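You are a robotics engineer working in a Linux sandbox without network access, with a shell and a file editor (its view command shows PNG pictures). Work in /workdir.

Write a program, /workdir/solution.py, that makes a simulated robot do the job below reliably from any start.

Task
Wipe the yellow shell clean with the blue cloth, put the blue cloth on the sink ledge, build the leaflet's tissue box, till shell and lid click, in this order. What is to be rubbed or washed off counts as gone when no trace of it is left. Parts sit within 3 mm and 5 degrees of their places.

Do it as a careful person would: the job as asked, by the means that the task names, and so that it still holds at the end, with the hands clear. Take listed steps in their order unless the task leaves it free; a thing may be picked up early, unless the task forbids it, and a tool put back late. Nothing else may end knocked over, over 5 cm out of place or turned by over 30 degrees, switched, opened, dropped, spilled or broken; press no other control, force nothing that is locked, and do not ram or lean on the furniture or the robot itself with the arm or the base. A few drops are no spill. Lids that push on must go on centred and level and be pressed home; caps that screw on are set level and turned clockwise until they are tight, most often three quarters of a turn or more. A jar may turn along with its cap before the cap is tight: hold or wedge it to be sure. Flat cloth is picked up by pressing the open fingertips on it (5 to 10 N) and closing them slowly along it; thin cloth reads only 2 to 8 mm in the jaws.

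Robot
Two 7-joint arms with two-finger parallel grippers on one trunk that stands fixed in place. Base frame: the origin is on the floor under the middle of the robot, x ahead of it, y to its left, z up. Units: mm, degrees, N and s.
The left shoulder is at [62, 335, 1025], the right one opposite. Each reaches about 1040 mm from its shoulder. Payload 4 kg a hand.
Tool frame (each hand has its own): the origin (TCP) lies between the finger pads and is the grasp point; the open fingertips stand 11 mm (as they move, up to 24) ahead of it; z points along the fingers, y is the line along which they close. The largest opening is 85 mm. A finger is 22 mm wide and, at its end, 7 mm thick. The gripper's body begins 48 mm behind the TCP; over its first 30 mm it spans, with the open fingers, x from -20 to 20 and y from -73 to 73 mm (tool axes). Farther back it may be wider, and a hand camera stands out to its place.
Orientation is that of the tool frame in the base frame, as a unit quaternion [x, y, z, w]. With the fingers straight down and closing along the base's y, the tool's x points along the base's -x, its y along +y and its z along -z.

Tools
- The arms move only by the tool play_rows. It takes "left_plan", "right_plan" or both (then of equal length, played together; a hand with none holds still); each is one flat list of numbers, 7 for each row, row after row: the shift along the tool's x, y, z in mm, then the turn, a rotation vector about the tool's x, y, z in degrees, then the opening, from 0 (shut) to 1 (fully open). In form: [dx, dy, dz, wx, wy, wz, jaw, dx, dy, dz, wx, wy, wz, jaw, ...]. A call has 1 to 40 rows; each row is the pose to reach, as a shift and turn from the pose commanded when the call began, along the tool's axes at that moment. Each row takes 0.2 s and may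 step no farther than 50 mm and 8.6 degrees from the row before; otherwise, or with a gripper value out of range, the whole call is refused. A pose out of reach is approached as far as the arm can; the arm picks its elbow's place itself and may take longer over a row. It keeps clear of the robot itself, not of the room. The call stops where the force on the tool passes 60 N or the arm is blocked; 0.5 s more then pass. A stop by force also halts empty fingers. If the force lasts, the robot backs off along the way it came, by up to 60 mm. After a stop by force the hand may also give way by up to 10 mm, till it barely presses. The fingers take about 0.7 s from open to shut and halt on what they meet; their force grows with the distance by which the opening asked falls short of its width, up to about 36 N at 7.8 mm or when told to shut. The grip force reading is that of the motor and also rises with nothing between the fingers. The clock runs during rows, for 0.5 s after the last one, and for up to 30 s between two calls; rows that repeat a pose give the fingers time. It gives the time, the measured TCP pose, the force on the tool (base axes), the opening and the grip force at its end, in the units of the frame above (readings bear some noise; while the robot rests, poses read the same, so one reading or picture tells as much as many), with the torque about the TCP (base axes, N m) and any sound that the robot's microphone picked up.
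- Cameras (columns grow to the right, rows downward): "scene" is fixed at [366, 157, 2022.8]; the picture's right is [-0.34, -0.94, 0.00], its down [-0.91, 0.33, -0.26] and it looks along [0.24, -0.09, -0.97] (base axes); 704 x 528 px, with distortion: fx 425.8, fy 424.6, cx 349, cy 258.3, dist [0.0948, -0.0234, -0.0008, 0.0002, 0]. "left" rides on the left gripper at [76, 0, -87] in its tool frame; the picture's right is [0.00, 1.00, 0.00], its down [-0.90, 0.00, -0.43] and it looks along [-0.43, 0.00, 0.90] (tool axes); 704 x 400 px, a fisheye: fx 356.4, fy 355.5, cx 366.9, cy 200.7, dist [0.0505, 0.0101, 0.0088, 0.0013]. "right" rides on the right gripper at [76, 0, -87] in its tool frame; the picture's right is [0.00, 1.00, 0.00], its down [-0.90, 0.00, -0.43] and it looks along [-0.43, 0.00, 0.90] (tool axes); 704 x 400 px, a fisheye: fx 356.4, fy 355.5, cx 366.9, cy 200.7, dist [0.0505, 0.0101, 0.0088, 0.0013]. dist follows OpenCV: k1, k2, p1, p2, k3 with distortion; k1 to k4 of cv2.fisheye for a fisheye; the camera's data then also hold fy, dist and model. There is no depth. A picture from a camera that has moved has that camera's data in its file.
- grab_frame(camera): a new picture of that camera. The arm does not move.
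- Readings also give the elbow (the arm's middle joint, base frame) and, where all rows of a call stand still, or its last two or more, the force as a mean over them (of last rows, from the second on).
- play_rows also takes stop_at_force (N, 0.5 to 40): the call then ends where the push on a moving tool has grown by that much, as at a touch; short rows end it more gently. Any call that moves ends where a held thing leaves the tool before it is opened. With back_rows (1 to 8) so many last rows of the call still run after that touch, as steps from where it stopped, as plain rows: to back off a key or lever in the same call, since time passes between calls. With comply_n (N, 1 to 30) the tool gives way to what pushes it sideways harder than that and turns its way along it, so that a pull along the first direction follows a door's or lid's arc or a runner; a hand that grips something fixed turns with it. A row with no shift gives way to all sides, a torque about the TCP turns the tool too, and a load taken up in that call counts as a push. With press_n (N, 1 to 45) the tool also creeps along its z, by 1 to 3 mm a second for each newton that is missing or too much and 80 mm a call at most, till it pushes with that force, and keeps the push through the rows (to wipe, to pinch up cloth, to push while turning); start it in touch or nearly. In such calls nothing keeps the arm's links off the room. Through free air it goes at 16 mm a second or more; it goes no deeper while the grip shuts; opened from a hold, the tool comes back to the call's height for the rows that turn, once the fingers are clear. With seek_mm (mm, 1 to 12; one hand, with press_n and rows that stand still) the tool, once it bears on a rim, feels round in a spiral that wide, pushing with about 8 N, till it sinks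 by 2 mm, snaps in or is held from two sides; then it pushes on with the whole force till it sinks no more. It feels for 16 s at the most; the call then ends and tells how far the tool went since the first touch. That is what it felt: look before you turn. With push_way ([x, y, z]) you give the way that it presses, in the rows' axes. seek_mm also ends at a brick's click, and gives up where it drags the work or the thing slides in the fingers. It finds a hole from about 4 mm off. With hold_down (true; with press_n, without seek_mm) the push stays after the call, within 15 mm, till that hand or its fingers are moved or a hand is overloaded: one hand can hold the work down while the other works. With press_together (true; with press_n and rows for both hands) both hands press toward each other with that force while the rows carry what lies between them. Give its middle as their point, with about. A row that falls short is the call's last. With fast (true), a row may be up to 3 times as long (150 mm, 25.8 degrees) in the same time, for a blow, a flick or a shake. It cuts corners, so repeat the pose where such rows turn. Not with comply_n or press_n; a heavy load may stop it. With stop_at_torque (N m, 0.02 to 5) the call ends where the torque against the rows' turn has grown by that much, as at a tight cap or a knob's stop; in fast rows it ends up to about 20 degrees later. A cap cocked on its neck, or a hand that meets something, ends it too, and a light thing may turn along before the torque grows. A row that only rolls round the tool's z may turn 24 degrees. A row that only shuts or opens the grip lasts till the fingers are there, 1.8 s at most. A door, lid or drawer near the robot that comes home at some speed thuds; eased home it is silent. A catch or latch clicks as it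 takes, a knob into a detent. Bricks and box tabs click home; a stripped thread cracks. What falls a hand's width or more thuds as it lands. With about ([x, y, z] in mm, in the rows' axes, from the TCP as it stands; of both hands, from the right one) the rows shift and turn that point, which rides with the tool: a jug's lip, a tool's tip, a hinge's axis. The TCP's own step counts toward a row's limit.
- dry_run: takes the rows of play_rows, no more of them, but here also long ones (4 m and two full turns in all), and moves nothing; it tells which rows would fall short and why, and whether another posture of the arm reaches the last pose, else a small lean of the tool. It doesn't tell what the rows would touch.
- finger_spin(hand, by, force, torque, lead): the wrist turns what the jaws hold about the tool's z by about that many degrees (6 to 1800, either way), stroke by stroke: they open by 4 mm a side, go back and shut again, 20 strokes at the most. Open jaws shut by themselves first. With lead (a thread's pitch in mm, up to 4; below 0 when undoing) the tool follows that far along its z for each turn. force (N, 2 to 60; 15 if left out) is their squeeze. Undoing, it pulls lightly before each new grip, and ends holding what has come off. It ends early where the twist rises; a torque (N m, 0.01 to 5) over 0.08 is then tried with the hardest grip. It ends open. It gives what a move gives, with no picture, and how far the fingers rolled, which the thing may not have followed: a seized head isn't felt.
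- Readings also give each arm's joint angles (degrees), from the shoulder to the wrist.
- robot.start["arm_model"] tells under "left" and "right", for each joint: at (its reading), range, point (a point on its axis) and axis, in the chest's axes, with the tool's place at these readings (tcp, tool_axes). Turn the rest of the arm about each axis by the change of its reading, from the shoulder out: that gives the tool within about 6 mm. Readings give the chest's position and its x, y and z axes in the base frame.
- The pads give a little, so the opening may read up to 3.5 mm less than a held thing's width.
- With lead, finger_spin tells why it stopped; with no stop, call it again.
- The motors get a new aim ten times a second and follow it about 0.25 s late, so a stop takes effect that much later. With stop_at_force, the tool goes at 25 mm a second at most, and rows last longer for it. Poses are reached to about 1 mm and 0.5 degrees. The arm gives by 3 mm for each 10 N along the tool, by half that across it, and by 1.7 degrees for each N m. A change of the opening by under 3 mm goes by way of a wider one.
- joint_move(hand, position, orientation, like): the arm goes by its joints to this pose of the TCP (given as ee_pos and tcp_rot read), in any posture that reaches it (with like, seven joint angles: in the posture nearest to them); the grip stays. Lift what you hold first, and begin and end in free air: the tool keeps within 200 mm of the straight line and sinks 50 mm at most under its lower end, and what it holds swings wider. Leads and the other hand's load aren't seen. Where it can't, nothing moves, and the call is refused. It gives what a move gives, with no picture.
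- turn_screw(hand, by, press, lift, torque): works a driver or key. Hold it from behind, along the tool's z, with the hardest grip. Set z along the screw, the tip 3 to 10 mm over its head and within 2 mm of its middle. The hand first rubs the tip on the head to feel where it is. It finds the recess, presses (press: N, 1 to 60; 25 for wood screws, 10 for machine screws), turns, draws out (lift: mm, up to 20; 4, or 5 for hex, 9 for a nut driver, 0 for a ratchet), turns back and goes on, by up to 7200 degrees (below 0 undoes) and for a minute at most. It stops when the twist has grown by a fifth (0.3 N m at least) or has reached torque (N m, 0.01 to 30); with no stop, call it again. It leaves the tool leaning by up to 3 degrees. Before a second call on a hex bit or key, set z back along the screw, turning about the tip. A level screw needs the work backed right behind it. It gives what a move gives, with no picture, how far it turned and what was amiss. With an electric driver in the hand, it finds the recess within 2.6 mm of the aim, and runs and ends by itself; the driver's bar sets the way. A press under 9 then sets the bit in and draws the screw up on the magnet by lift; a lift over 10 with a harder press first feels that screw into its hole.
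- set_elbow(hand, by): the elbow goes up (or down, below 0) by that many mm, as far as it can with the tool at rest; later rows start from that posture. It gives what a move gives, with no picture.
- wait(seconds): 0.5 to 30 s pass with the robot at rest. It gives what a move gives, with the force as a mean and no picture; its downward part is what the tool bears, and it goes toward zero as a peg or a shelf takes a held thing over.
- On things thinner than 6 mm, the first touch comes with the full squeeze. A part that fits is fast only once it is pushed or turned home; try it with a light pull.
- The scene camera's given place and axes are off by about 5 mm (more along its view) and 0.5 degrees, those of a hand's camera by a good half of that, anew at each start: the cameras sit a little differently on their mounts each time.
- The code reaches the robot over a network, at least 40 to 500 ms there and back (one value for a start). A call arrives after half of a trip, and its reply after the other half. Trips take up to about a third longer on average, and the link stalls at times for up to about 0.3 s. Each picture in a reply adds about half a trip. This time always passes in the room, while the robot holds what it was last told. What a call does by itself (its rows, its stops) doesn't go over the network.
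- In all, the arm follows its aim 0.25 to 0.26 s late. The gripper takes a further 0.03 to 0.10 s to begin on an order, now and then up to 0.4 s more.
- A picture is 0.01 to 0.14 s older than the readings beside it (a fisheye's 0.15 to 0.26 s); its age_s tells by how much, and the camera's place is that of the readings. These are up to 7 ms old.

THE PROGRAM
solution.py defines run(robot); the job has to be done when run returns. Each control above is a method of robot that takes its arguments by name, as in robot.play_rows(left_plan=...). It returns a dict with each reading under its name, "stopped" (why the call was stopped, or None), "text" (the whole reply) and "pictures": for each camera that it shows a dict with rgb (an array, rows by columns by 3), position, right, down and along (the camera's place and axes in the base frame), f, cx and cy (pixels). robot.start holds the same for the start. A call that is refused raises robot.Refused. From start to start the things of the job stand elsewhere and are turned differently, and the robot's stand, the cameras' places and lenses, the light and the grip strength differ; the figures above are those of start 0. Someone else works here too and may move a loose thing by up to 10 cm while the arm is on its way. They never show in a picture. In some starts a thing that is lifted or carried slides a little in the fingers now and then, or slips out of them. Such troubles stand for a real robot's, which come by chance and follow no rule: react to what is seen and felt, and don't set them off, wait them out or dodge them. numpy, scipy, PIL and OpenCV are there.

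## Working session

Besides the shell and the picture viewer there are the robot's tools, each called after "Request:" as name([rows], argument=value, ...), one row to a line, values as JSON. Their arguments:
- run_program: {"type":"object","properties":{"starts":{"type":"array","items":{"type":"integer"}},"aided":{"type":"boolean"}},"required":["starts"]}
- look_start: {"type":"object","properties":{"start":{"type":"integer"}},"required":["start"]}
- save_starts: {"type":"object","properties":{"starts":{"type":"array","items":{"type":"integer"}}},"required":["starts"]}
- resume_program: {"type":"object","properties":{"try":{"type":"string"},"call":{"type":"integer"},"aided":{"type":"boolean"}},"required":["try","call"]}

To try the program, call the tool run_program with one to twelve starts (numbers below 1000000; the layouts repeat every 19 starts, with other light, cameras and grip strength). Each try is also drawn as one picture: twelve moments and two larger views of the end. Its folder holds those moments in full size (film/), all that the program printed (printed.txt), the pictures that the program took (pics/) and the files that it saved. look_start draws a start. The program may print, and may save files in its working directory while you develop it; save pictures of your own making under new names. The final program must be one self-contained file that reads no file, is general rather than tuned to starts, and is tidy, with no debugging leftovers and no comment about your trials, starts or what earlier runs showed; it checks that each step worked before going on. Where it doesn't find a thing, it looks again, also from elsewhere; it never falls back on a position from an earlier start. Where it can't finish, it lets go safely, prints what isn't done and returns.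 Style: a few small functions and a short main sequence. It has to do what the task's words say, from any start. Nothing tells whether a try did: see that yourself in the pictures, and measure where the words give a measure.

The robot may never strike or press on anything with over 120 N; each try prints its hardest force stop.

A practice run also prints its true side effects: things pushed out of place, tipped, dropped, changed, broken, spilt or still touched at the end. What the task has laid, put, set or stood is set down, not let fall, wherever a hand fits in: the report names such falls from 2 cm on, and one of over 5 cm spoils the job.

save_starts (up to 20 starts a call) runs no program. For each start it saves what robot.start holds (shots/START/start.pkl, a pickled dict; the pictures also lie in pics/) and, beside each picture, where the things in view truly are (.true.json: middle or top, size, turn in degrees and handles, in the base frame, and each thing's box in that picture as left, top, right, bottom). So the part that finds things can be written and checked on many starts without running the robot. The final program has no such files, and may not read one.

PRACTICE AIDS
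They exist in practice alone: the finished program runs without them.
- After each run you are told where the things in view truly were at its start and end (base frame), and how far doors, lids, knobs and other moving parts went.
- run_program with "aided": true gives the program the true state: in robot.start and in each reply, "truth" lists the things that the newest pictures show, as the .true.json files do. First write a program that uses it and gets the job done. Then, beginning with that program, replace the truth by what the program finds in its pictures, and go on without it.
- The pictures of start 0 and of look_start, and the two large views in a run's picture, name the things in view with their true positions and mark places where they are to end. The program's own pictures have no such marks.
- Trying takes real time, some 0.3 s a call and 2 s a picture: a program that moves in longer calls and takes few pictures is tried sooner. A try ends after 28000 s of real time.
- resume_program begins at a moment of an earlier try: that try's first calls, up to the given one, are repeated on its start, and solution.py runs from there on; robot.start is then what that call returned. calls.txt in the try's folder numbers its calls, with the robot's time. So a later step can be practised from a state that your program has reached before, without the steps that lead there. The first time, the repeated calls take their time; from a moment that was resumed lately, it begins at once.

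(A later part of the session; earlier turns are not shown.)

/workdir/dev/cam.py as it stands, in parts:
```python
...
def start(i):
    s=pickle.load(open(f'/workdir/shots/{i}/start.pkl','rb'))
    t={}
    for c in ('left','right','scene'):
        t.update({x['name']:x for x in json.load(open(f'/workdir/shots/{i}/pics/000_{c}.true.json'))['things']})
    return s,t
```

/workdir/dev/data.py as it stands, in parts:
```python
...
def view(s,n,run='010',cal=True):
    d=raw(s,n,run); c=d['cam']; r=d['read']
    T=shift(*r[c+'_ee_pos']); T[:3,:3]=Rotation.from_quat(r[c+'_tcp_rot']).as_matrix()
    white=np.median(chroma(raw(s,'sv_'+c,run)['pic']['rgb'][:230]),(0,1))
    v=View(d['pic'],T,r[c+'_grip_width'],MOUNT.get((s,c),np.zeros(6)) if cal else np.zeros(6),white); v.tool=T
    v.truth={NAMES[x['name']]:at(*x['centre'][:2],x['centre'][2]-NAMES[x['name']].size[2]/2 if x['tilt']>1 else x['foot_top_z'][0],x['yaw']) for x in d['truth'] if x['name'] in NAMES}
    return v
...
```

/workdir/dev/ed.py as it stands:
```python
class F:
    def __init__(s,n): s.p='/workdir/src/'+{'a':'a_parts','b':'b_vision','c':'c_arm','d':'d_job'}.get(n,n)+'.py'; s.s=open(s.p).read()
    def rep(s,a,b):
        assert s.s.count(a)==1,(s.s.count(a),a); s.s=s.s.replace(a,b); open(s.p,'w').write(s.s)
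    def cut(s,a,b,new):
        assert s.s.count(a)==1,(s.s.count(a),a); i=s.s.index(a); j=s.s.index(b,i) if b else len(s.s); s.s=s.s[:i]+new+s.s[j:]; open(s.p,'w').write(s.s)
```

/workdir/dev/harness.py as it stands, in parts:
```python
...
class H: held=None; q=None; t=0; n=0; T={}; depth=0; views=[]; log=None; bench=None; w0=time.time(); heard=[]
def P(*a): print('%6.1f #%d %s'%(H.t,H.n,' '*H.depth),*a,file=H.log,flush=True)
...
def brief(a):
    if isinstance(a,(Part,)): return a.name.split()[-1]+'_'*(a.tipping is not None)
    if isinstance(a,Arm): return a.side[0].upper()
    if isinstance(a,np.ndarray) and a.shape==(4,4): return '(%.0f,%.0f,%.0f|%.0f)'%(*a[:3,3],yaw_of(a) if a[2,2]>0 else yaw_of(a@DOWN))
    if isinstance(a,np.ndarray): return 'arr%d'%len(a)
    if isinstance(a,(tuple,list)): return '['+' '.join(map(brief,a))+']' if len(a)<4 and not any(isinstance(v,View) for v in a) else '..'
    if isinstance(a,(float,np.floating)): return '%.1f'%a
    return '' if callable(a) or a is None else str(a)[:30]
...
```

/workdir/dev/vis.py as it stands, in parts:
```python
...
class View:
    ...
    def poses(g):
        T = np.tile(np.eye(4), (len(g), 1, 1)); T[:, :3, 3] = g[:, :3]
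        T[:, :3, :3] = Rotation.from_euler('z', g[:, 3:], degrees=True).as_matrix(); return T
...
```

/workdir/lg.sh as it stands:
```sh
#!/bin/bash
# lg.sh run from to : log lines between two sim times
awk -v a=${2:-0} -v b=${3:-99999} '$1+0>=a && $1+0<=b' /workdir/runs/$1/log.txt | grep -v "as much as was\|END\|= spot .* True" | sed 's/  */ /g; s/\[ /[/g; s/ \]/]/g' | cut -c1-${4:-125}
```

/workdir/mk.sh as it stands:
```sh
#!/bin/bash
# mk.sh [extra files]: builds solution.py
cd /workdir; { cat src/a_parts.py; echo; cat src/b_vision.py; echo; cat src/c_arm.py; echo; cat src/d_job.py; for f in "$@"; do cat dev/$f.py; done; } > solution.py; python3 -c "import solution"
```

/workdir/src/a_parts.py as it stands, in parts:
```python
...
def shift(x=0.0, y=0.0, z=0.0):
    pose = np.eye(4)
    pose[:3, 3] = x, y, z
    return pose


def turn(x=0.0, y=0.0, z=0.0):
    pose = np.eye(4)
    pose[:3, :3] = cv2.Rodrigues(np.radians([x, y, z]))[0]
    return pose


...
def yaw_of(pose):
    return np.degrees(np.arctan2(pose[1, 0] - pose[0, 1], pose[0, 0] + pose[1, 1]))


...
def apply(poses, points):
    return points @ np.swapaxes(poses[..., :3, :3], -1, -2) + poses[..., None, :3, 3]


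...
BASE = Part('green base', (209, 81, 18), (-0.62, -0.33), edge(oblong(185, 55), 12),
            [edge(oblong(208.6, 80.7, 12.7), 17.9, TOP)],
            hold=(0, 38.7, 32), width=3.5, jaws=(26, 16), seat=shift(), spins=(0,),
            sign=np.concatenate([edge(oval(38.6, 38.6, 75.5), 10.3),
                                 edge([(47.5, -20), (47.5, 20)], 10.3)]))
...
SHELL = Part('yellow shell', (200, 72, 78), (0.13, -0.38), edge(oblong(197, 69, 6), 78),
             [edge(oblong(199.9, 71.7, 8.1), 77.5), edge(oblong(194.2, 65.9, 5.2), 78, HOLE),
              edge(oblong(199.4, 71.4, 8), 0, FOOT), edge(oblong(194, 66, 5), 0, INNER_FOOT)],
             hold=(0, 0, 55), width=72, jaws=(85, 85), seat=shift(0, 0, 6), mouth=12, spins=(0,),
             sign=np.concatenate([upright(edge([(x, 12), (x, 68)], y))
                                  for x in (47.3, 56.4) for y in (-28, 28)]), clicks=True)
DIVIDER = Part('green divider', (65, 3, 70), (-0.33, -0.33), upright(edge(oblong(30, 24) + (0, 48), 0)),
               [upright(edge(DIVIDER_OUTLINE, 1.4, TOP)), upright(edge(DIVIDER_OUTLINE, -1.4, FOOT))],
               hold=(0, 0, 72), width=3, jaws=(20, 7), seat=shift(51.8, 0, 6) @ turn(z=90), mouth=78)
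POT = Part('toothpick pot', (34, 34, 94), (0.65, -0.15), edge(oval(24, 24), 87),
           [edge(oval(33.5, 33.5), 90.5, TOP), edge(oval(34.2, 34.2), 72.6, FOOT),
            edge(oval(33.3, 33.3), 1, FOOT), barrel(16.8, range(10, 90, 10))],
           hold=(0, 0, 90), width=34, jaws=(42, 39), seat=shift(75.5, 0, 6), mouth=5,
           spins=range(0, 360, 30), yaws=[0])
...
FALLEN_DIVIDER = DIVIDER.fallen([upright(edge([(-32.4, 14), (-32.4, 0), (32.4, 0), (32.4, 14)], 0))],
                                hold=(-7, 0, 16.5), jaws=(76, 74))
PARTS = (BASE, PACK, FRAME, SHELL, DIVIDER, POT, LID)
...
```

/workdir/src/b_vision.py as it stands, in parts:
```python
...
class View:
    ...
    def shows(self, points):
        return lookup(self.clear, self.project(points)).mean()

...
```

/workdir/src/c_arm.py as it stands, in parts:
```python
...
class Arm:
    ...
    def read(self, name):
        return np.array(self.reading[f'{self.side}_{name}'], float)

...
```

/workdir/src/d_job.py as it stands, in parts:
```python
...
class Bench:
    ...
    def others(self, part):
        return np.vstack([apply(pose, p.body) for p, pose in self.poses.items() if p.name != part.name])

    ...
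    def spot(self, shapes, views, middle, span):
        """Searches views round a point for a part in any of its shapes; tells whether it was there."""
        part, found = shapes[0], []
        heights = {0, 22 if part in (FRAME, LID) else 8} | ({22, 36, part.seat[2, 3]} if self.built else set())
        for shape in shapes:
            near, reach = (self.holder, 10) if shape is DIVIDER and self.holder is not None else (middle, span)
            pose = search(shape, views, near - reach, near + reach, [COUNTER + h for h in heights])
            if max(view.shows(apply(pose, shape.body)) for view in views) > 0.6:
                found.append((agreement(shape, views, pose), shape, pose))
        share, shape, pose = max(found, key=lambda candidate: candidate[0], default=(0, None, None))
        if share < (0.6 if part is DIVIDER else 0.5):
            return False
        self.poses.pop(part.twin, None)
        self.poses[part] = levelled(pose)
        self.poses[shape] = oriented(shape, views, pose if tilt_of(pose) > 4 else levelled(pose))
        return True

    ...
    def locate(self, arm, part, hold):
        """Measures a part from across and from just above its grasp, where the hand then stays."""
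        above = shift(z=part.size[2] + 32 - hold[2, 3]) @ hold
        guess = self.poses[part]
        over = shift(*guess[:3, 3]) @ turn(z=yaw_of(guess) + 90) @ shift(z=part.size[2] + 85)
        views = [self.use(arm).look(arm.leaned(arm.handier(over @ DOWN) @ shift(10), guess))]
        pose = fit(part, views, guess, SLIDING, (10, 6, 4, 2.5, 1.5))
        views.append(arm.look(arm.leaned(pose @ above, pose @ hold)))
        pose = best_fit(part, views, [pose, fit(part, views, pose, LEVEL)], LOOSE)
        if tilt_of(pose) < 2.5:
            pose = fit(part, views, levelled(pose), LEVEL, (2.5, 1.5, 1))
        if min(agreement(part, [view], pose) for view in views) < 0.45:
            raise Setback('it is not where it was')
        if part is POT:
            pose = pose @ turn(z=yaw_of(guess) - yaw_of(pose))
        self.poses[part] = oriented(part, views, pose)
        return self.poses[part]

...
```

```bash
cd /workdir; for s in 22 24 28; do echo == $s; ./lg.sh 018_start$s 80 9999 150| awk '/DROP/{f=1} f' | grep -v "= inspect\|let_go\|fit_in" | cut -d' ' -f3- | head -$((s==22?48:22)); done; echo == 27; ./lg.sh 018_start27 80 | head
```

```text
== 22
#149 DROP divider from (466,312,972|0)
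#150 ~SLID divider [98.9 -165.3 120.4] tilt 4 tcp (449,122,1050|26) w 0.0
#150 !! Setback insert it slipped out of the fingers w [0.0, 84.8]
#164 = height_of -6.8
#164 = seated False ag 0.86 true off seat [-122.5 -182.3 3.] yaw -30 tilt 4
#164 find divider (449,122,850|0)
#170 = spot divider 1 err [-1.1 -2.1 -1.7] yaw 0.1 tilt 4.7/4 ag [0.56]
#182 = locate divider err [-0.3 -2.8 -0.1] yaw 0.0 tilt 4.4/4 ag [0.87, 0.87]
#198 = grasp L w 2.5 lean 4
#200 = check_hold err [0.1 0.1 0.] yaw -0.1 tilt 0.2/0 ag 0.87
#208 = insert true off seat [-0.9 -0.2 14.] yaw -1 tilt 0
#209 ~MOVED divider [448.0, 95.0, 905.0] -> [447.0, 94.0, 891.0] yaw -60.0 -59.0 tilt 0 tcp [448. 95. 942.]
#220 = feel touch (446,99,950|-59) short 5.5 F [0.2 0.5 0.8]
#221 = press 6 z 949.6 F [-0.7 0. 6.2]
#223 = height_of -0.7
#223 = seated True ag 0.8 true off seat [0.5 0.2 0.] yaw 0 tilt 0
#236 = locate pot err [0.1 -0.6 0.9] yaw 0.0 tilt 0.0/0 ag [0.83, 0.75]
#250 = grasp R w 34.1 lean 0
#250 will drop after rows 8
#251 DROP pot from (618,-11,969|12)
#252 ~SLID pot [-73.4 93.7 156.5] tilt 90 tcp (533,50,1067|63) w 0.0
#252 ~ heard: thud
#252 !! Setback insert it slipped out of the fingers w [85.4, 0.0]
#255 = seated False ag 0.75 true off seat [-225.4 -35.9 -36.] yaw 22 tilt 90
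#255 find pot (533,50,850|0)
#262 = spot pot_ 1 derr [-0.9 -1.7 1.1] (581,-62,851|-127) tilt 0.0/90 ag [0.86]
#262 hand_over pot (436,115,856|121)
#273 ~MOVED shell [474.0, 50.0, 895.0] -> [486.0, 45.0, 916.0] yaw 121.0 119.0 tilt 13 tcp [588. -49. 934.]
#273 ~MOVED base [474.0, 50.0, 859.0] -> [479.0, 49.0, 881.0] yaw 121.0 119.0 tilt 13 tcp [588. -49. 934.]
#273 ~MOVED divider [447.0, 94.0, 891.0] -> [460.0, 89.0, 922.0] yaw -59.0 -61.0 tilt 13 tcp [588. -49. 934.]
#274 ~MOVED shell [486.0, 45.0, 916.0] -> [488.0, 43.0, 920.0] yaw 119.0 119.0 tilt 15 tcp [589. -50. 932.]
#274 ~MOVED base [479.0, 49.0, 881.0] -> [480.0, 48.0, 885.0] yaw 119.0 119.0 tilt 15 tcp [589. -50. 932.]
#274 ~MOVED divider [460.0, 89.0, 922.0] -> [462.0, 88.0, 928.0] yaw -61.0 -61.0 tilt 15 tcp [589. -50. 932.]
#275 = locate pot_ derr [-0.1 -0.2 1.] (582,-60,851|-127) tilt 0.0/90 ag [0.63, 0.76]
#276 ~MOVED shell [488.0, 43.0, 920.0] -> [500.0, 25.0, 942.0] yaw 119.0 120.0 tilt 29 tcp [587. -51. 920.]
#276 ~MOVED base [480.0, 48.0, 885.0] -> [486.0, 36.0, 911.0] yaw 119.0 120.0 tilt 29 tcp [587. -51. 920.]
#276 ~MOVED divider [462.0, 87.0, 928.0] -> [475.0, 65.0, 963.0] yaw -61.0 -60.0 tilt 29 tcp [587. -51. 920.]
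#277 ~MOVED shell [500.0, 25.0, 942.0] -> [502.0, 24.0, 944.0] yaw 120.0 120.0 tilt 31 tcp [589. -50. 917.]
#277 ~MOVED divider [475.0, 65.0, 963.0] -> [478.0, 64.0, 965.0] yaw -60.0 -60.0 tilt 31 tcp [589. -50. 917.]
#281 ~MOVED shell [502.0, 23.0, 944.0] -> [497.0, 9.0, 945.0] yaw 121.0 131.0 tilt 32 tcp [591. -51. 901.]
#281 ~MOVED base [487.0, 33.0, 913.0] -> [480.0, 18.0, 915.0] yaw 121.0 131.0 tilt 32 tcp [591. -51. 901.]
#281 ~MOVED divider [476.0, 63.0, 965.0] -> [466.0, 43.0, 968.0] yaw -59.0 -49.0 tilt 32 tcp [591. -51. 901.]
#281 = feel touch (591,-51,901|53) short 22.8 F [-0.7 -0.4 3.]
#281 !! Setback grasp the fingers met something w [85.4, 61.1]
#282 ~MOVED shell [497.0, 9.0, 945.0] -> [487.0, 9.0, 937.0] yaw 131.0 136.0 tilt 26 tcp [590. -50. 903.]
#282 ~MOVED base [480.0, 18.0, 915.0] -> [474.0, 16.0, 905.0] yaw 131.0 136.0 tilt 26 tcp [590. -50. 903.]
#282 ~MOVED divider [466.0, 43.0, 968.0] -> [452.0, 42.0, 955.0] yaw -49.0 -44.0 tilt 26 tcp [590. -50. 903.]
#283 ~MOVED shell [487.0, 9.0, 937.0] -> [491.0, 4.0, 895.0] yaw 136.0 140.0 tilt 0 tcp [590. -51. 987.]
== 24
#205 DROP divider from (515,314,972|0)
#206 ~MOVED divider [515.0, 314.0, 934.0] -> [28.0, -1271.0, 80.0] yaw -90.0 -2.0 tilt 140 tcp [378. -399. 1120.]
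#206 ~ heard: thud, thud, thud
#206 !! Setback insert it slipped out of the fingers w [0.0, 85.3]
#207 ~MOVED divider [28.0, -1271.0, 80.0] -> [99.0, -1330.0, 1.0] yaw -2.0 8.0 tilt 90 tcp [378. -399. 1120.]
#207 ~ heard: thud
#209 = seated False ag 0.87 true off seat [-361. -1195.2 -890.] yaw 72 tilt 90
#209 find divider (481,31,850|0)
#215 = spot divider 0 ag [0.42]
#221 = spot divider 0 ag [0.47]
#235 = spot divider_ 1 derr [644.7 1778.2 875.3] (744,448,875|-10) tilt 0.0/90 ag [0.61]
#235 hand_over divider (460,-134,856|-0)
#247 = locate divider_ derr [644.1 1777. 878.9] (743,447,878|-10) tilt 2.7/90 ag [0.56, 0.55]
#263 !! Setback grasp the grasp missed w [6.7, 85.3]
#266 = seated False ag 0.55 true off seat [-361. -1195.2 -890.] yaw 72 tilt 90
#266 find divider (744,448,875|-10)
#272 = spot divider_ 0 ag [0.55]
#278 = spot divider_ 0 ag [0.56]
#292 = spot divider_ 1 derr [648. 1807.4 875.] (747,477,875|-4) tilt 0.0/90 ag [0.66]
#292 hand_over divider (460,-134,856|-0)
#304 = locate divider_ derr [646.6 1805.5 878.1] (746,475,878|-4) tilt 3.6/90 ag [0.5, 0.52]
#317 !! Setback grasp the grasp missed w [1.1, 85.3]
== 28
#147 DROP divider from (465,363,970|0)
#148 ~SLID divider [104.8 -141.7 110.3] tilt 90 tcp (534,109,1049|60) w 0.0
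#148 !! Setback insert it slipped out of the fingers w [0.0, 85.1]
#162 = height_of -6.0
#162 = seated False ag 0.89 true off seat [-105.3 -141.8 12.] yaw 0 tilt 90
#162 find divider (534,109,850|0)
#168 = spot divider 0 ag [0.51]
#174 = spot divider 0 ag [0.4]
#188 = spot divider 0 ag [0.53]
#188 !! GiveUp find the green divider is not to be seen w [85.4, 85.1]
#189 wall 484.39957904815674 cpu 32.315619614
== 27
 102.6 #49 = calibrate err [-0. 0.3 0.] yaw -0.1 tilt 0.0/0 ag [0.75, 0.67, 0.78]
 102.6 #49 = spot frame False ag [0.86]
 102.6 #49 find frame (583,-72,0|0)
 126.3 #55 = spot frame False ag [0.56]
 136.3 #61 = spot frame False ag [0.48]
 159.2 #74 = spot frame False ag [0.89]
 159.2 #74 !! GiveUp find the steel frame is not to be seen w [85.2, 85.1]
 159.2 #74 let_go
 165.6 #75 wall 211.8772644996643 cpu 20.907431391
```

```bash
cd /workdir/dev && python3 - <<'E'
from ed import F
a=F('a'); b=F('b'); c=F('c'); d=F('d'); h=F('../dev/harness')
d.rep("if max(view.shows(apply(pose, shape.body)) for view in views) > 0.6:","if shape is not FALLEN_DIVIDER or max(view.shows(apply(pose, shape.body)) for view in views) > 0.6:")
d.rep("if share < (0.6 if part is DIVIDER else 0.5):","if share < (0.68 if part is DIVIDER else 0.5):")
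d.rep("""        above = shift(z=part.size[2] + 32 - hold[2, 3]) @ hold
        guess = self.poses[part]
        over = shift(*guess[:3, 3]) @ turn(z=yaw_of(guess) + 90) @ shift(z=part.size[2] + 85)
""","""        guess, things = self.poses[part], self.others(part)
        beside = things[norm(things[:, :2] - (guess @ hold)[:2, 3], axis=1) < 85, 2] - guess[2, 3]
        height = max([part.size[2] + 32, *beside + 25])
        above = shift(z=height - hold[2, 3]) @ hold
        over = shift(*guess[:3, 3]) @ turn(z=yaw_of(guess) + 90) @ shift(z=max(part.size[2] + 85, height + 25))
""")
E
cat > drop.py <<'E'

# ---- drop injector: lets the listed parts fall once, at a random row of their carry
DROP=[DIVIDER,POT]; PARTS=(BASE,SHELL,DIVIDER,POT)
_play=Arm.play; H.rows={}
def play(self,rows,**o):
    p=self.load
    if p in DROP:
        if p not in H.rows: H.rows[p]=int(np.random.default_rng(int(self.robot.start['pictures']['left']['rgb'].sum())+len(p.name)).integers(*DROP_ROWS[p is POT])); P('will drop after rows',H.rows[p])
        k=H.rows[p]; H.rows[p]-=len(rows)
        if k<len(rows) and not o:
            DROP.remove(p); rows=np.array(rows,float); k=max(k,0)
            rows=np.vstack([rows]+[rows[-1:]]*12)[:min(k+12,40)]; rows[k:k+7,6]=min((self.read('grip_width')+25)/85,1); rows[k+3:,:6]=rows[k+3,:6]; rows[k+3:,2]-=np.minimum(np.arange(len(rows)-k-3),3)*15; P('DROP',brief(p),'from',brief(self.pose))
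    return _play(self,rows,**o)
Arm.play=play; DROP_ROWS=((6,9),(4,6))
E
cd .. && ./mk.sh harness nowipe drop
```

```text
(no output)
```

Request:
run_program(starts=[22,25,27], aided=true)

```text
start 22: the program ran to its end; ended at 415 s after 194 calls; force stops 0; side effects: slim divider is still touched; picture: runs/019_start22/film.png
truly, at the start (base frame, mm): blue cloth middle [394.0, -453.0, 856.0], its own corners [[345.0, -340.0, 851.0], [347.0, -358.0, 860.0], [361.0, -343.0, 857.0], [359.0, -348.0, 855.0]], 27% lying open; yellow shell middle [405.0, -165.0, 889.0], turned -72.0 degrees; sink ledge top [387.0, -485.0, 850.0], turned -90.0 degrees; green box base middle [609.0, -106.0, 859.0], turned -6.0 degrees; slim tissue pack middle [614.0, 298.0, 884.0], turned 6.0 degrees; steel press frame middle [410.0, 440.0, 880.0], turned -90.0 degrees; green divider middle [465.0, 313.0, 894.0], turned -90.0 degrees; toothpick pot middle [618.0, -10.0, 897.0], turned -28.0 degrees; quilted lid middle [508.0, 440.0, 879.0], turned -90.0 degrees
truly, at the end (base frame, mm): blue cloth middle [394.0, -453.0, 856.0], its own corners [[345.0, -340.0, 851.0], [347.0, -358.0, 860.0], [361.0, -343.0, 857.0], [359.0, -348.0, 855.0]], 27% lying open; yellow shell middle [476.0, 49.0, 895.0], turned 105.0 degrees; sink ledge top [387.0, -485.0, 850.0], turned -90.0 degrees; green box base middle [476.0, 49.0, 859.0], turned 105.0 degrees; slim tissue pack middle [614.0, 298.0, 884.0], turned 6.0 degrees; steel press frame middle [410.0, 440.0, 880.0], turned -90.0 degrees; green divider middle [468.0, 0.0, 1032.0], turned -90.0 degrees; toothpick pot middle [618.0, -10.0, 897.0], turned -28.0 degrees; quilted lid middle [508.0, 440.0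, 879.0], turned -90.0 degrees; pine parts board middle [510.0, 405.0, 861.0], turned -90.0 degrees; sponge middle [705.0, 445.0, 866.0]; sink plug middle [660.0, 580.0, 873.0], turned -90.0 degrees
truly, parts that move: towel dispenser cover turns from 0 (shut) to 80 (open) degrees: 0 at the start, 0 to 0 on the way, 0 at the end
green divider: it slipped out of the fingers; trying again
    try: r=f(self,*a,**k)
           ~^^^^^^^^^^^^^
  File "solution.py", line 1143, in insert
    self.carry(arm, seat)
    ~~~~~~~~~~^^^^^^^^^^^
  File "solution.py", line 960, in carry
    free = norm(line[:, None] - things, axis=2).min(1) > 60
           ~~~~~~~~~~~~~~~~~~~~~~~~~~~~~~~~~~~~~~~~^^^
    return umr_minimum(a, axis, None, out, keepdims, initial, where)
ValueError: zero-size array to reduction operation minimum which has no identity

start 25: the program ran to its end; ended at 476 s after 282 calls; force stops 0; side effects: none; picture: runs/019_start25/film.png
truly, at the start (base frame, mm): blue cloth middle [594.0, -553.0, 856.0], its own corners [[545.0, -440.0, 851.0], [547.0, -458.0, 860.0], [561.0, -443.0, 857.0], [559.0, -448.0, 855.0]], 27% lying open; yellow shell middle [671.0, -224.0, 889.0], turned -164.0 degrees; sink ledge top [587.0, -585.0, 850.0], turned -90.0 degrees; green box base middle [733.0, 55.0, 859.0], turned 162.0 degrees; slim tissue pack middle [810.0, 340.0, 884.0], turned -90.0 degrees; steel press frame middle [610.0, 340.0, 880.0], turned -90.0 degrees; green divider middle [665.0, 213.0, 894.0], turned -90.0 degrees; toothpick pot middle [665.0, -356.0, 897.0], turned -80.0 degrees; quilted lid middle [708.0, 340.0, 879.0], turned -90.0 degrees
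truly, at the end (base frame, mm): blue cloth middle [594.0, -553.0, 856.0], its own corners [[545.0, -440.0, 851.0], [547.0, -458.0, 860.0], [561.0, -443.0, 857.0], [559.0, -448.0, 855.0]], 27% lying open; yellow shell middle [598.0, 35.0, 895.0], turned -90.0 degrees; sink ledge top [587.0, -585.0, 850.0], turned -90.0 degrees; green box base middle [598.0, 35.0, 859.0], turned -90.0 degrees; slim tissue pack middle [810.0, 340.0, 884.0], turned -89.0 degrees; steel press frame middle [610.0, 338.0, 880.0], turned -89.0 degrees; green divider middle [597.0, -17.0, 891.0], turned -90.0 degrees; toothpick pot middle [598.0, -41.0, 903.0], turned 30.0 degrees; quilted lid middle [708.0, 339.0, 879.0], turned -89.0 degrees; pine parts board middle [711.0, 304.0, 861.0], turned -89.0 degrees
green divider: it slipped out of the fingers; trying again
toothpick pot: it slipped out of the fingers; trying again

start 27: the program ran to its end; ended at 445 s after 209 calls; force stops 0; side effects: slim divider is still touched; picture: runs/019_start27/film.png
truly, at the start (base frame, mm): blue cloth middle [444.0, -553.0, 856.0], its own corners [[395.0, -440.0, 851.0], [397.0, -458.0, 860.0], [411.0, -443.0, 857.0], [409.0, -448.0, 855.0]], 27% lying open; yellow shell middle [567.0, -326.0, 889.0], turned -106.0 degrees; sink ledge top [437.0, -585.0, 850.0], turned -90.0 degrees; green box base middle [570.0, -6.0, 859.0], turned 53.0 degrees; slim tissue pack middle [642.0, 332.0, 884.0], turned -91.0 degrees; steel press frame middle [442.0, 336.0, 880.0], turned -91.0 degrees; green divider middle [494.0, 208.0, 894.0], turned -91.0 degrees; toothpick pot middle [708.0, -316.0, 897.0], turned 48.0 degrees; quilted lid middle [540.0, 334.0, 879.0],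 turned -91.0 degrees; pine parts board middle [541.0, 299.0, 861.0], turned -91.0 degrees; tissue box leaflet middle [947.0, 114.0, 983.0], turned -83.0 degrees; sponge middle [755.0, 345.0, 866.0]
truly, at the end (base frame, mm): blue cloth middle [444.0, -553.0, 856.0], its own corners [[395.0, -440.0, 851.0], [397.0, -458.0, 860.0], [411.0, -443.0, 857.0], [409.0, -448.0, 855.0]], 27% lying open; yellow shell middle [519.0, 27.0, 895.0], turned -165.0 degrees; sink ledge top [437.0, -585.0, 850.0], turned -90.0 degrees; green box base middle [519.0, 27.0, 859.0], turned -165.0 degrees; slim tissue pack middle [642.0, 332.0, 884.0], turned -91.0 degrees; steel press frame middle [442.0, 336.0, 880.0], turned -91.0 degrees; green divider middle [513.0, 1.0, 1030.0], turned 90.0 degrees; toothpick pot middle [708.0, -316.0, 897.0], turned 48.0 degrees; quilted lid middle [540.0, 334.0, 879.0], turned -91.0 degrees; pine parts board middle [541.0, 299.0, 861.0], turned -91.0 degrees; sink plug middle [710.0, 480.0, 873.0], turned -90.0 degrees
truly, parts that move: towel dispenser cover turns from 0 (shut) to 80 (open) degrees: 0 at the start, 0 to 0 on the way, 0 at the end
green base: it is not where it was; trying again
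green divider: it slipped out of the fingers; trying again
    try: r=f(self,*a,**k)
           ~^^^^^^^^^^^^^
  File "solution.py", line 1143, in insert
    self.carry(arm, seat)
    ~~~~~~~~~~^^^^^^^^^^^
  File "solution.py", line 960, in carry
    free = norm(line[:, None] - things, axis=2).min(1) > 60
           ~~~~~~~~~~~~~~~~~~~~~~~~~~~~~~~~~~~~~~~~^^^
    return umr_minimum(a, axis, None, out, keepdims, initial, where)
ValueError: zero-size array to reduction operation minimum which has no identity
```

```bash
cd /workdir; for s in 22 25 27; do echo == $s; ./lg.sh 019_start$s 80 9999 150| awk '/DROP/{f=1} f' | grep -v "= inspect\|let_go\|fit_in" | cut -d' ' -f3- | head -32; done
```

```text
== 22
#137 DROP divider from (466,313,973|-0)
#138 ~SLID divider [2.8 -13.6 191.3] tilt 112 tcp (464,260,1094|3) w 0.0
#138 !! Setback insert it slipped out of the fingers w [0.0, 84.9]
#141 = seated False ag 0.8 true off seat [-48.8 -169.1 -27.] yaw -15 tilt 112
#141 find divider (464,260,850|0)
#147 = spot divider 0 ag [0.55]
#153 = spot divider_ 1 derr [-0. 0.3 -0.1] (466,276,863|-90) tilt 21.8/112 ag [0.93]
#153 hand_over divider (463,99,856|-165)
#165 = locate divider_ derr [0.1 -0.1 1.] (466,275,864|-90) tilt 22.3/112 ag [0.78, 0.87]
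#171 = grasp L w 64.8 lean 22
#172 ~MOVED divider [466.0, 275.0, 865.0] -> [467.0, 275.0, 892.0] yaw 87.0 87.0 tilt 112 tcp [467. 276. 909.]
#173 ~MOVED divider [467.0, 275.0, 892.0] -> [469.0, -1.0, 1032.0] yaw 87.0 -90.0 tilt 45 tcp [469. 16. 1037.]
#175 = check_hold derr [-0. 0.8 -0.4] (469,-1,1031|-90) tilt 45.3/45 ag 0.8
#190 = grasp R w 3.1 lean 45
#194 Traceback (most recent call last):
#194 wall 454.25210881233215 cpu 25.574013685
== 25
#147 DROP divider from (666,213,971|0)
#148 ~SLID divider [7.6 -29. 164.5] tilt 4 tcp (657,186,1094|0) w 0.0
#148 !! Setback insert it slipped out of the fingers w [0.0, 84.9]
#151 = seated False ag 0.87 true off seat [69. 229.8 3.] yaw 0 tilt 4
#151 find divider (657,186,850|0)
#157 = spot divider 1 err [-0.2 -4. -0.] yaw 0.2 tilt 5.4/4 ag [0.42]
#169 = locate divider err [-0.7 -4.1 0.6] yaw 1.1 tilt 5.6/4 ag [0.76, 0.84]
#179 = grasp L w 3.2 lean 5
#181 = check_hold err [0.2 -0.4 0.3] yaw 0.1 tilt 0.2/0 ag 0.84
#189 = insert true off seat [0. -0.2 16.] yaw 0 tilt 0
#190 ~MOVED divider [598.0, -13.0, 907.0] -> [597.0, -13.0, 891.0] yaw -90.0 -90.0 tilt 0 tcp [598. -13. 945.]
#201 = feel touch (598,-18,950|-90) short 5.3 F [1.1 -0.1 1.]
#202 = press 6 z 949.4 F [-1.8 0.1 6.5]
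#204 = height_of -0.9
#204 = seated True ag 0.89 true off seat [-1. -0.2 0.] yaw 0 tilt 0
#217 = locate pot err [0.2 -0.4 0.8] yaw 0.0 tilt 0.0/0 ag [0.83, 0.87]
#230 = grasp R w 33.5 lean 0
#230 will drop after rows 4
#230 DROP pot from (665,-356,940|-47)
#231 ~SLID pot [0.5 0.1 72.1] tilt 0 tcp (666,-356,1012|-47) w 0.1
#234 = seated False ag 0.87 true off seat [320.5 68. -6.] yaw 8 tilt 0
#234 find pot (666,-356,850|0)
#240 = spot pot 1 err [-0.9 0.1 0.5] yaw 0.0 tilt 0.0/0 ag [0.3]
#252 = locate pot err [0.2 -0.6 0.6] yaw 0.0 tilt 0.0/0 ag [0.81, 0.78]
#258 = grasp R w 34.1 lean 0
#263 = check_hold err [-0.1 0.6 0.8] yaw 0.0 tilt 0.2/0 ag 0.83
#272 = insert true off seat [1.5 0. 0.] yaw -60 tilt 1
#274 ~MOVED shell [598.0, 38.0, 895.0] -> [598.0, 35.0, 895.0] yaw -90.0 -90.0 tilt 0 tcp [596. -39. 989.]
#274 ~MOVED base [598.0, 39.0, 859.0] -> [598.0, 35.0, 859.0] yaw -90.0 -90.0 tilt 0 tcp [596. -39. 989.]
#274 ~MOVED divider [597.0, -13.0, 891.0] -> [597.0, -17.0, 891.0] yaw -90.0 -90.0 tilt 0 tcp [596. -39. 989.]
#281 = seated True ag 0.63 true off seat [0.5 0. 0.] yaw -60 tilt 0
#282 wall 538.0832130908966 cpu 32.40403528
== 27
#159 DROP divider from (494,207,970|-2)
#160 ~SLID divider [-27. -84.4 175.4] tilt 77 tcp (485,150,1094|-24) w 0.0
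#160 !! Setback insert it slipped out of the fingers w [0.0, 84.9]
#163 = seated False ag 0.87 true off seat [-210.3 82.3 -9.] yaw 73 tilt 77
#163 find divider (485,150,850|0)
#169 = spot divider_ 1 derr [-0.3 0.1 0.5] (494,238,881|88) tilt 11.4/77 ag [0.9]
#169 hand_over divider (469,13,856|-75)
#181 = locate divider_ derr [-0.3 -0.1 1.] (494,238,881|88) tilt 13.3/77 ag [0.86, 0.88]
#187 = grasp L w 64.7 lean 13
#188 ~MOVED divider [494.0, 238.0, 882.0] -> [493.0, 239.0, 910.0] yaw -92.0 -92.0 tilt 77 tcp [493. 229. 924.]
#189 ~MOVED divider [493.0, 239.0, 910.0] -> [513.0, 0.0, 1030.0] yaw -92.0 91.0 tilt 45 tcp [513. 16. 1036.]
#191 = check_hold derr [-0.2 0.9 -0.] (513,-0,1029|-90) tilt 44.5/45 ag 0.82
#205 = grasp R w 3.2 lean 45
#209 Traceback (most recent call last):
#209 wall 486.0317471027374 cpu 24.409199146
```

```bash
cd /workdir/dev && python3 - <<'E'
from ed import F
d=F('d')
d.rep("free = norm(line[:, None] - things, axis=2).min(1) > 60","free = (norm(line[:, None] - things, axis=2) > 60).all(1)")
E
sed -i 's/DROP_ROWS=((6,9),(4,6))/DROP_ROWS=((7,10),(7,9))/' drop.py; cd .. && ./mk.sh harness nowipe drop
```

```text
(no output)
```

Request:
run_program(starts=[22,25,27,21], aided=true)

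```text
start 22: the program ran to its end; ended at 661 s after 324 calls; force stops 0; side effects: none; picture: runs/020_start22/film.png
truly, at the start (base frame, mm): blue cloth middle [394.0, -453.0, 856.0], its own corners [[345.0, -340.0, 851.0], [347.0, -358.0, 860.0], [361.0, -343.0, 857.0], [359.0, -348.0, 855.0]], 27% lying open; yellow shell middle [405.0, -165.0, 889.0], turned -72.0 degrees; sink ledge top [387.0, -485.0, 850.0], turned -90.0 degrees; green box base middle [609.0, -106.0, 859.0], turned -6.0 degrees; slim tissue pack middle [614.0, 298.0, 884.0], turned 6.0 degrees; steel press frame middle [410.0, 440.0, 880.0], turned -90.0 degrees; green divider middle [465.0, 313.0, 894.0], turned -90.0 degrees; toothpick pot middle [618.0, -10.0, 897.0], turned -28.0 degrees; quilted lid middle [508.0, 440.0, 879.0], turned -90.0 degrees
truly, at the end (base frame, mm): blue cloth middle [394.0, -453.0, 856.0], its own corners [[345.0, -340.0, 851.0], [347.0, -358.0, 860.0], [361.0, -343.0, 857.0], [359.0, -348.0, 855.0]], 27% lying open; yellow shell middle [474.0, 49.0, 895.0], turned 105.0 degrees; sink ledge top [387.0, -485.0, 850.0], turned -90.0 degrees; green box base middle [474.0, 49.0, 859.0], turned 105.0 degrees; slim tissue pack middle [614.0, 298.0, 884.0], turned 6.0 degrees; steel press frame middle [410.0, 440.0, 880.0], turned -90.0 degrees; green divider middle [461.0, 99.0, 891.0], turned -75.0 degrees; toothpick pot middle [454.0, 122.0, 903.0], turned -83.0 degrees; quilted lid middle [508.0, 440.0, 879.0], turned -90.0 degrees; pine parts board middle [510.0, 405.0, 861.0], turned -90.0 degrees; sponge middle [705.0, 445.0, 866.0]; sink plug middle [660.0, 580.0, 873.0], turned -90.0 degrees
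truly, parts that move: towel dispenser cover turns from 0 (shut) to 80 (open) degrees: 0 at the start, 0 to 0 on the way, 0 at the end
green divider: it slipped out of the fingers; trying again
toothpick pot: the arm did not get there; trying again

start 25: the program ran to its end; ended at 535 s after 324 calls; force stops 0; side effects: none; picture: runs/020_start25/film.png
truly, at the start (base frame, mm): blue cloth middle [594.0, -553.0, 856.0], its own corners [[545.0, -440.0, 851.0], [547.0, -458.0, 860.0], [561.0, -443.0, 857.0], [559.0, -448.0, 855.0]], 27% lying open; yellow shell middle [671.0, -224.0, 889.0], turned -164.0 degrees; sink ledge top [587.0, -585.0, 850.0], turned -90.0 degrees; green box base middle [733.0, 55.0, 859.0], turned 162.0 degrees; slim tissue pack middle [810.0, 340.0, 884.0], turned -90.0 degrees; steel press frame middle [610.0, 340.0, 880.0], turned -90.0 degrees; green divider middle [665.0, 213.0, 894.0], turned -90.0 degrees; toothpick pot middle [665.0, -356.0, 897.0], turned -80.0 degrees; quilted lid middle [708.0, 340.0, 879.0], turned -90.0 degrees
truly, at the end (base frame, mm): blue cloth middle [594.0, -553.0, 856.0], its own corners [[545.0, -440.0, 851.0], [547.0, -458.0, 860.0], [561.0, -443.0, 857.0], [559.0, -448.0, 855.0]], 27% lying open; yellow shell middle [613.0, 52.0, 895.0], turned -90.0 degrees; sink ledge top [587.0, -585.0, 850.0], turned -90.0 degrees; green box base middle [613.0, 52.0, 859.0], turned -90.0 degrees; slim tissue pack middle [810.0, 340.0, 884.0], turned -90.0 degrees; steel press frame middle [610.0, 340.0, 880.0], turned -90.0 degrees; green divider middle [613.0, 0.0, 891.0], turned -90.0 degrees; toothpick pot middle [613.0, -24.0, 903.0], turned 77.0 degrees; quilted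 lid middle [708.0, 340.0, 879.0], turned -90.0 degrees; pine parts board middle [710.0, 305.0, 861.0], turned -90.0 degrees
green divider: it slipped out of the fingers; trying again
toothpick pot: it slipped out of the fingers; trying again

start 27: the program ran to its end; ended at 407 s after 195 calls; force stops 0; side effects: slim divider on the floor; picture: runs/020_start27/film.png
truly, at the start (base frame, mm): blue cloth middle [444.0, -553.0, 856.0], its own corners [[395.0, -440.0, 851.0], [397.0, -458.0, 860.0], [411.0, -443.0, 857.0], [409.0, -448.0, 855.0]], 27% lying open; yellow shell middle [567.0, -326.0, 889.0], turned -106.0 degrees; sink ledge top [437.0, -585.0, 850.0], turned -90.0 degrees; green box base middle [570.0, -6.0, 859.0], turned 53.0 degrees; slim tissue pack middle [642.0, 332.0, 884.0], turned -91.0 degrees; steel press frame middle [442.0, 336.0, 880.0], turned -91.0 degrees; green divider middle [494.0, 208.0, 894.0], turned -91.0 degrees; toothpick pot middle [708.0, -316.0, 897.0], turned 48.0 degrees; quilted lid middle [540.0, 334.0, 879.0], turned -91.0 degrees; pine parts board middle [541.0, 299.0, 861.0], turned -91.0 degrees; tissue box leaflet middle [947.0, 114.0, 983.0], turned -83.0 degrees; sponge middle [755.0, 345.0, 866.0]
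truly, at the end (base frame, mm): blue cloth middle [444.0, -553.0, 856.0], its own corners [[395.0, -440.0, 851.0], [397.0, -458.0, 860.0], [411.0, -443.0, 857.0], [409.0, -448.0, 855.0]], 27% lying open; yellow shell middle [570.0, -6.0, 895.0], turned 53.0 degrees; sink ledge top [437.0, -585.0, 850.0], turned -90.0 degrees; green box base middle [570.0, -6.0, 859.0], turned 53.0 degrees; slim tissue pack middle [642.0, 332.0, 884.0], turned -91.0 degrees; steel press frame middle [442.0, 336.0, 880.0], turned -91.0 degrees; toothpick pot middle [708.0, -316.0, 897.0], turned 48.0 degrees; quilted lid middle [540.0, 334.0, 879.0], turned -91.0 degrees; pine parts board middle [541.0, 299.0, 861.0], turned -91.0 degrees; sink plug middle [710.0, 480.0, 873.0], turned -90.0 degrees
truly, parts that move: towel dispenser cover turns from 0 (shut) to 80 (open) degrees: 0 at the start, 0 to 0 on the way, 0 at the end
green divider: it slipped out of the fingers; trying again
green divider: it slipped out of the fingers; trying again
Stopped: the green divider is not to be seen. Not done: building the box.

start 21: the program ran to its end; ended at 404 s after 224 calls; force stops 0; side effects: none; picture: runs/020_start21/film.png
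truly, at the start (base frame, mm): blue cloth middle [444.0, -503.0, 856.0], its own corners [[395.0, -390.0, 851.0], [397.0, -408.0, 860.0], [411.0, -393.0, 857.0], [409.0, -398.0, 855.0]], 27% lying open; yellow shell middle [493.0, -199.0, 889.0], turned 94.0 degrees; sink ledge top [437.0, -535.0, 850.0], turned -90.0 degrees; green box base middle [737.0, -251.0, 859.0], turned 64.0 degrees; slim tissue pack middle [535.0, 71.0, 876.0], turned 125.0 degrees; steel press frame middle [447.0, 333.0, 880.0], turned -90.0 degrees; green divider middle [502.0, 206.0, 894.0], turned -90.0 degrees; toothpick pot middle [594.0, -80.0, 897.0], turned -123.0 degrees; quilted lid middle [545.0, 333.0, 879.0], turned -90.0 degrees; pine parts board middle [547.0, 298.0, 861.0], turned -90.0 degrees
truly, at the end (base frame, mm): blue cloth middle [444.0, -503.0, 856.0], its own corners [[395.0, -390.0, 851.0], [397.0, -408.0, 860.0], [411.0, -393.0, 857.0], [409.0, -398.0, 855.0]], 27% lying open; yellow shell middle [505.0, 60.0, 895.0], turned 0.0 degrees; sink ledge top [437.0, -535.0, 850.0], turned -90.0 degrees; green box base middle [505.0, 60.0, 859.0], turned 0.0 degrees; slim tissue pack middle [686.0, 47.0, 876.0], turned 75.0 degrees; steel press frame middle [447.0, 333.0, 880.0], turned -90.0 degrees; green divider middle [500.0, 164.0, 863.0], turned 90.0 degrees; toothpick pot middle [594.0, -80.0, 897.0], turned -123.0 degrees; quilted lid middle [545.0, 333.0, 879.0], turned -90.0 degrees; pine parts board middle [547.0, 298.0, 861.0], turned -90.0 degrees; sink plug middle [710.0, 530.0, 873.0], turned -90.0 degrees
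truly, parts that move: towel dispenser cover turns from 0 (shut) to 80 (open) degrees: 0 at the start, 0 to 0 on the way, 0 at the end
green base: it slipped out of the fingers; trying again
green divider: it slipped out of the fingers; trying again
Stopped: the green divider is not to be seen. Not done: building the box.
```

```bash
cd /workdir; for s in 22 25 27 21; do echo == $s; ./lg.sh 020_start$s 80 9999 140| awk '/DROP|slipped/{f=1} f' | grep -v "= inspect\|let_go\|fit_in\|= press\|= feel\|height_of" | cut -d' ' -f3- | head -$((s==21?40:44)); done
```

```text
== 22
#150 DROP divider from (465,312,971|0)
#151 ~SLID divider [10.4 -103.4 174.1] tilt 78 tcp (460,234,1094|6) w 0.1
#151 !! Setback insert it slipped out of the fingers w [0.1, 84.7]
#154 = seated False ag 0.91 true off seat [-63.2 -230.5 -9.] yaw -16 tilt 78
#154 find divider (460,234,850|0)
#160 = spot divider_ 1 derr [-0.6 -0.3 -0.5] (461,338,880|90) tilt 9.8/78 ag [0.92]
#160 hand_over divider (460,99,856|-165)
#172 = locate divider_ derr [-0.1 -0.8 0.1] (462,338,881|89) tilt 11.7/78 ag [0.85, 0.83]
#187 = grasp L w 64.7 lean 12
#188 ~MOVED divider [462.0, 338.0, 882.0] -> [463.0, 338.0, 910.0] yaw -95.0 -95.0 tilt 79 tcp [463. 327. 924.]
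#189 ~MOVED divider [463.0, 338.0, 910.0] -> [469.0, 1.0, 1030.0] yaw -95.0 91.0 tilt 45 tcp [469. 17. 1036.]
#191 = check_hold derr [-0.4 0.3 -0.3] (469,0,1029|-90) tilt 43.4/45 ag 0.87
#202 = grasp R w 3.2 lean 47
#208 = check_hold err [0.3 -0.3 -0.1] yaw 0.3 tilt 0.2/0 ag 0.87
#212 = insert true off seat [0.8 0.8 16.] yaw 0 tilt 0
#213 ~MOVED divider [460.0, 98.0, 907.0] -> [460.0, 99.0, 891.0] yaw -75.0 -75.0 tilt 0 tcp [460. 99. 944.]
#227 = seated True ag 0.85 true off seat [0.6 -0.1 0.] yaw 0 tilt 0
#239 = locate pot err [0. -0.2 0.8] yaw 0.0 tilt 0.0/0 ag [0.82, 0.83]
#249 = grasp R w 34.5 lean 0
#249 will drop after rows 7
#251 DROP pot from (588,13,969|-28)
#252 ~SLID pot [67.3 5.5 181.3] tilt 90 tcp (588,14,1092|-29) w 59.5
#252 !! Setback insert the arm did not get there w [85.1, 59.5]
#253 ~SLID pot [-47.3 9.8 -0.4] tilt 90 tcp (618,-11,1091|-28) w 0.2
#256 = seated False ag 0.83 true off seat [-189.3 -146.5 -36.] yaw -54 tilt 90
#256 find pot (618,-10,851|-29)
#262 = spot pot_ 1 derr [1.1 -1. 1.9] (646,-24,852|-40) tilt 0.0/90 ag [0.78]
#262 hand_over pot (454,122,856|105)
#274 = locate pot_ derr [0.6 -0.2 1.7] (645,-24,852|-39) tilt 4.2/90 ag [0.67, 0.82]
#288 = grasp R w 33.3 lean 4
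#289 ~MOVED pot [645.0, -24.0, 867.0] -> [645.0, -24.0, 896.0] yaw -129.0 -129.0 tilt 90 tcp [636. -15. 908.]
#290 ~MOVED pot [645.0, -24.0, 896.0] -> [469.0, -12.0, 1039.0] yaw -129.0 79.0 tilt 47 tcp [469. -29. 1038.]
#292 = check_hold derr [0.1 -0.8 1.7] (469,-1,1029|90) tilt 45.2/47 ag 0.69
#297 = grasp L w 33.9 lean 45
#305 = check_hold err [-2.1 -1. -0.5] yaw 0.0 tilt 1.8/2 ag 0.83
#314 = insert true off seat [0.2 0.4 0.] yaw -7 tilt 0
#323 = seated True ag 0.62 true off seat [0.2 0.4 0.] yaw -8 tilt 0
#324 wall 732.9328305721283 cpu 30.162879346
== 25
#159 DROP divider from (665,212,972|-0)
#160 ~SLID divider [15.4 -54.2 162.1] tilt 0 tcp (651,160,1093|-0) w 0.0
#160 !! Setback insert it slipped out of the fingers w [0.0, 84.6]
#163 = seated False ag 0.83 true off seat [54. 213.8 3.] yaw 0 tilt 0
#163 find divider (651,160,850|0)
#169 = spot divider 1 err [-0.6 -1.2 -0.1] yaw 0.1 tilt 0.0/0 ag [0.66]
#181 = locate divider err [-0.2 -0.1 0.3] yaw 0.7 tilt 0.0/0 ag [0.83, 0.79]
#194 = grasp L w 2.7 lean 0
#196 = check_hold err [0.9 -0.5 0.6] yaw -0.2 tilt 0.9/1 ag 0.79
#203 = insert true off seat [0. -0.2 13.] yaw 0 tilt 0
#204 ~MOVED divider [613.0, 0.0, 904.0] -> [613.0, 0.0, 891.0] yaw -90.0 -90.0 tilt 0 tcp [613. -0. 942.]
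#218 = seated True ag 0.88 true off seat [0. -0.2 0.] yaw 0 tilt 0
#231 = locate pot err [0.5 -0.4 0.6] yaw 0.0 tilt 0.0/0 ag [0.87, 0.85]
#242 = grasp R w 34.5 lean 0
#242 will drop after rows 7
#243 DROP pot from (666,-356,969|-36)
#244 ~SLID pot [33.3 56.5 104.2] tilt 90 tcp (640,-196,1015|-36) w 0.1
#244 !! Setback insert it slipped out of the fingers w [85.1, 0.1]
#247 = seated False ag 0.85 true off seat [237.5 20. -36.] yaw -57 tilt 90
#247 find pot (640,-196,850|0)
#253 = spot pot_ 1 derr [-0.1 0.4 2.1] (633,-261,852|122) tilt 0.0/90 ag [0.88]
#253 hand_over pot (613,-24,856|-90)
#265 = locate pot_ derr [0.6 -0.5 1.3] (634,-261,851|122) tilt 3.2/90 ag [0.72, 0.74]
#281 = grasp R w 33.8 lean 3
#282 ~MOVED pot [633.0, -262.0, 867.0] -> [633.0, -261.0, 895.0] yaw -147.0 -147.0 tilt 90 tcp [639. -272. 907.]
#283 ~MOVED pot [633.0, -261.0, 895.0] -> [667.0, -11.0, 1044.0] yaw -147.0 -112.0 tilt 44 tcp [667. -28. 1043.]
#285 = check_hold derr [0.1 -1.8 1.] (667,-1,1032|90) tilt 45.5/44 ag 0.6
#297 = grasp L w 33.9 lean 45
#305 = check_hold err [-3. -3.6 0.7] yaw 0.0 tilt 6.4/6 ag 0.66
#314 = insert true off seat [1.5 0. 0.] yaw -13 tilt 0
#323 = seated True ag 0.75 true off seat [0.5 0. 0.] yaw -13 tilt 0
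#324 wall 614.2231962680817 cpu 30.304990578
== 27
#129 DROP divider from (494,208,972|-1)
#130 ~SLID divider [-84.5 -91.6 174.5] tilt 77 tcp (546,122,1094|-19) w 0.0
#130 ~ heard: thud
#130 !! Setback insert it slipped out of the fingers w [0.0, 85.3]
#133 = seated False ag 0.9 true off seat [204.7 -96.9 -9.] yaw 34 tilt 77
#133 find divider (546,122,850|0)
#139 = spot divider_ 1 derr [0.1 0.4 -0.2] (496,237,880|88) tilt 10.0/77 ag [0.89]
#139 hand_over divider (601,35,856|143)
#152 = locate divider_ derr [0.7 -0.8 1.] (497,235,882|88) tilt 12.6/77 ag [0.88, 0.84]
#162 = grasp R w 64.9 lean 13
#163 ~MOVED divider [496.0, 236.0, 882.0] -> [497.0, 237.0, 910.0] yaw -95.0 -95.0 tilt 78 tcp [496. 226. 923.]
#164 ~MOVED divider [497.0, 237.0, 910.0] -> [322.0, 48.0, 635.0] yaw -95.0 -46.0 tilt 44 tcp [512. 11. 1036.]
#164 ~ heard: thud
#164 ~stop stopped in row 13 (right hand): the held thing left the tool; the commanded pose is now the measured one
#164 !! Setback hand_over it slipped out of the fingers w [85.3, 0.0]
#165 ~MOVED divider [322.0, 48.0, 635.0] -> [353.0, -94.0, 1.0] yaw -46.0 143.0 tilt 90 tcp [511. 14. 1037.]
#165 ~ heard: thud, thud
#167 = seated False ag 0.84 true off seat [120.3 252.7 -890.] yaw -90 tilt 90
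#167 find divider (512,11,850|0)
#174 = spot divider_ 0 ag [0.38]
#180 = spot divider_ 0 ag [0.39]
#194 = spot divider_ 0 ag [0.54]
#194 !! GiveUp find the green divider is not to be seen w [85.3, 85.3]
#195 wall 437.79680156707764 cpu 30.896631066
== 21
#98 !! Setback bring it slipped out of the fingers w [84.6, 0.2]
#101 find base (679,-197,850|0)
#107 place_base
#107 bring base (505,62,850|0)
#113 = locate base err [0. 0.6 1.] yaw -0.2 tilt 0.0/0 ag [0.93, 0.48]
#124 = grasp R w 4.0 lean 0
#126 = check_hold err [-0.6 -0.7 0.8] yaw -0.1 tilt 0.5/1 ag 0.48
#138 = locate base err [-0.7 -0.2 1.1] yaw -0.1 tilt 0.0/0 ag [0.92, 0.86]
#151 = locate shell err [-0.1 -0. 0.5] yaw -0.1 tilt 0.0/0 ag [0.9, 0.9]
#158 = grasp R w 72.1 lean 0
#162 = check_hold err [-0. 0.1 1.5] yaw -0.6 tilt 0.2/0 ag 0.86
#166 ~ heard: snap
#166 = insert true off seat [0. 0. 0.] yaw 0 tilt 0
#169 = seated True ag 0.86 true off seat [0. 0. 0.] yaw 0 tilt 0
#182 = locate divider err [0. 0.6 -0.1] yaw -0.1 tilt 0.0/0 ag [0.87, 0.87]
#192 = grasp L w 2.9 lean 0
#192 will drop after rows 9
#193 DROP divider from (502,206,973|-0)
#194 ~SLID divider [-19.6 2.8 193.1] tilt 110 tcp (519,157,1093|-30) w 0.2
#194 ~ heard: thud
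#194 !! Setback insert it slipped out of the fingers w [0.2, 85.3]
#197 = seated False ag 0.87 true off seat [104. 56.8 -28.] yaw -90 tilt 110
#197 find divider (519,157,850|0)
#203 = spot divider 0 ag [0.48]
#209 = spot divider 0 ag [0.62]
#223 = spot divider 0 ag [0.56]
#223 !! GiveUp find the green divider is not to be seen w [85.3, 85.3]
#224 wall 445.07374715805054 cpu 33.229017818
```

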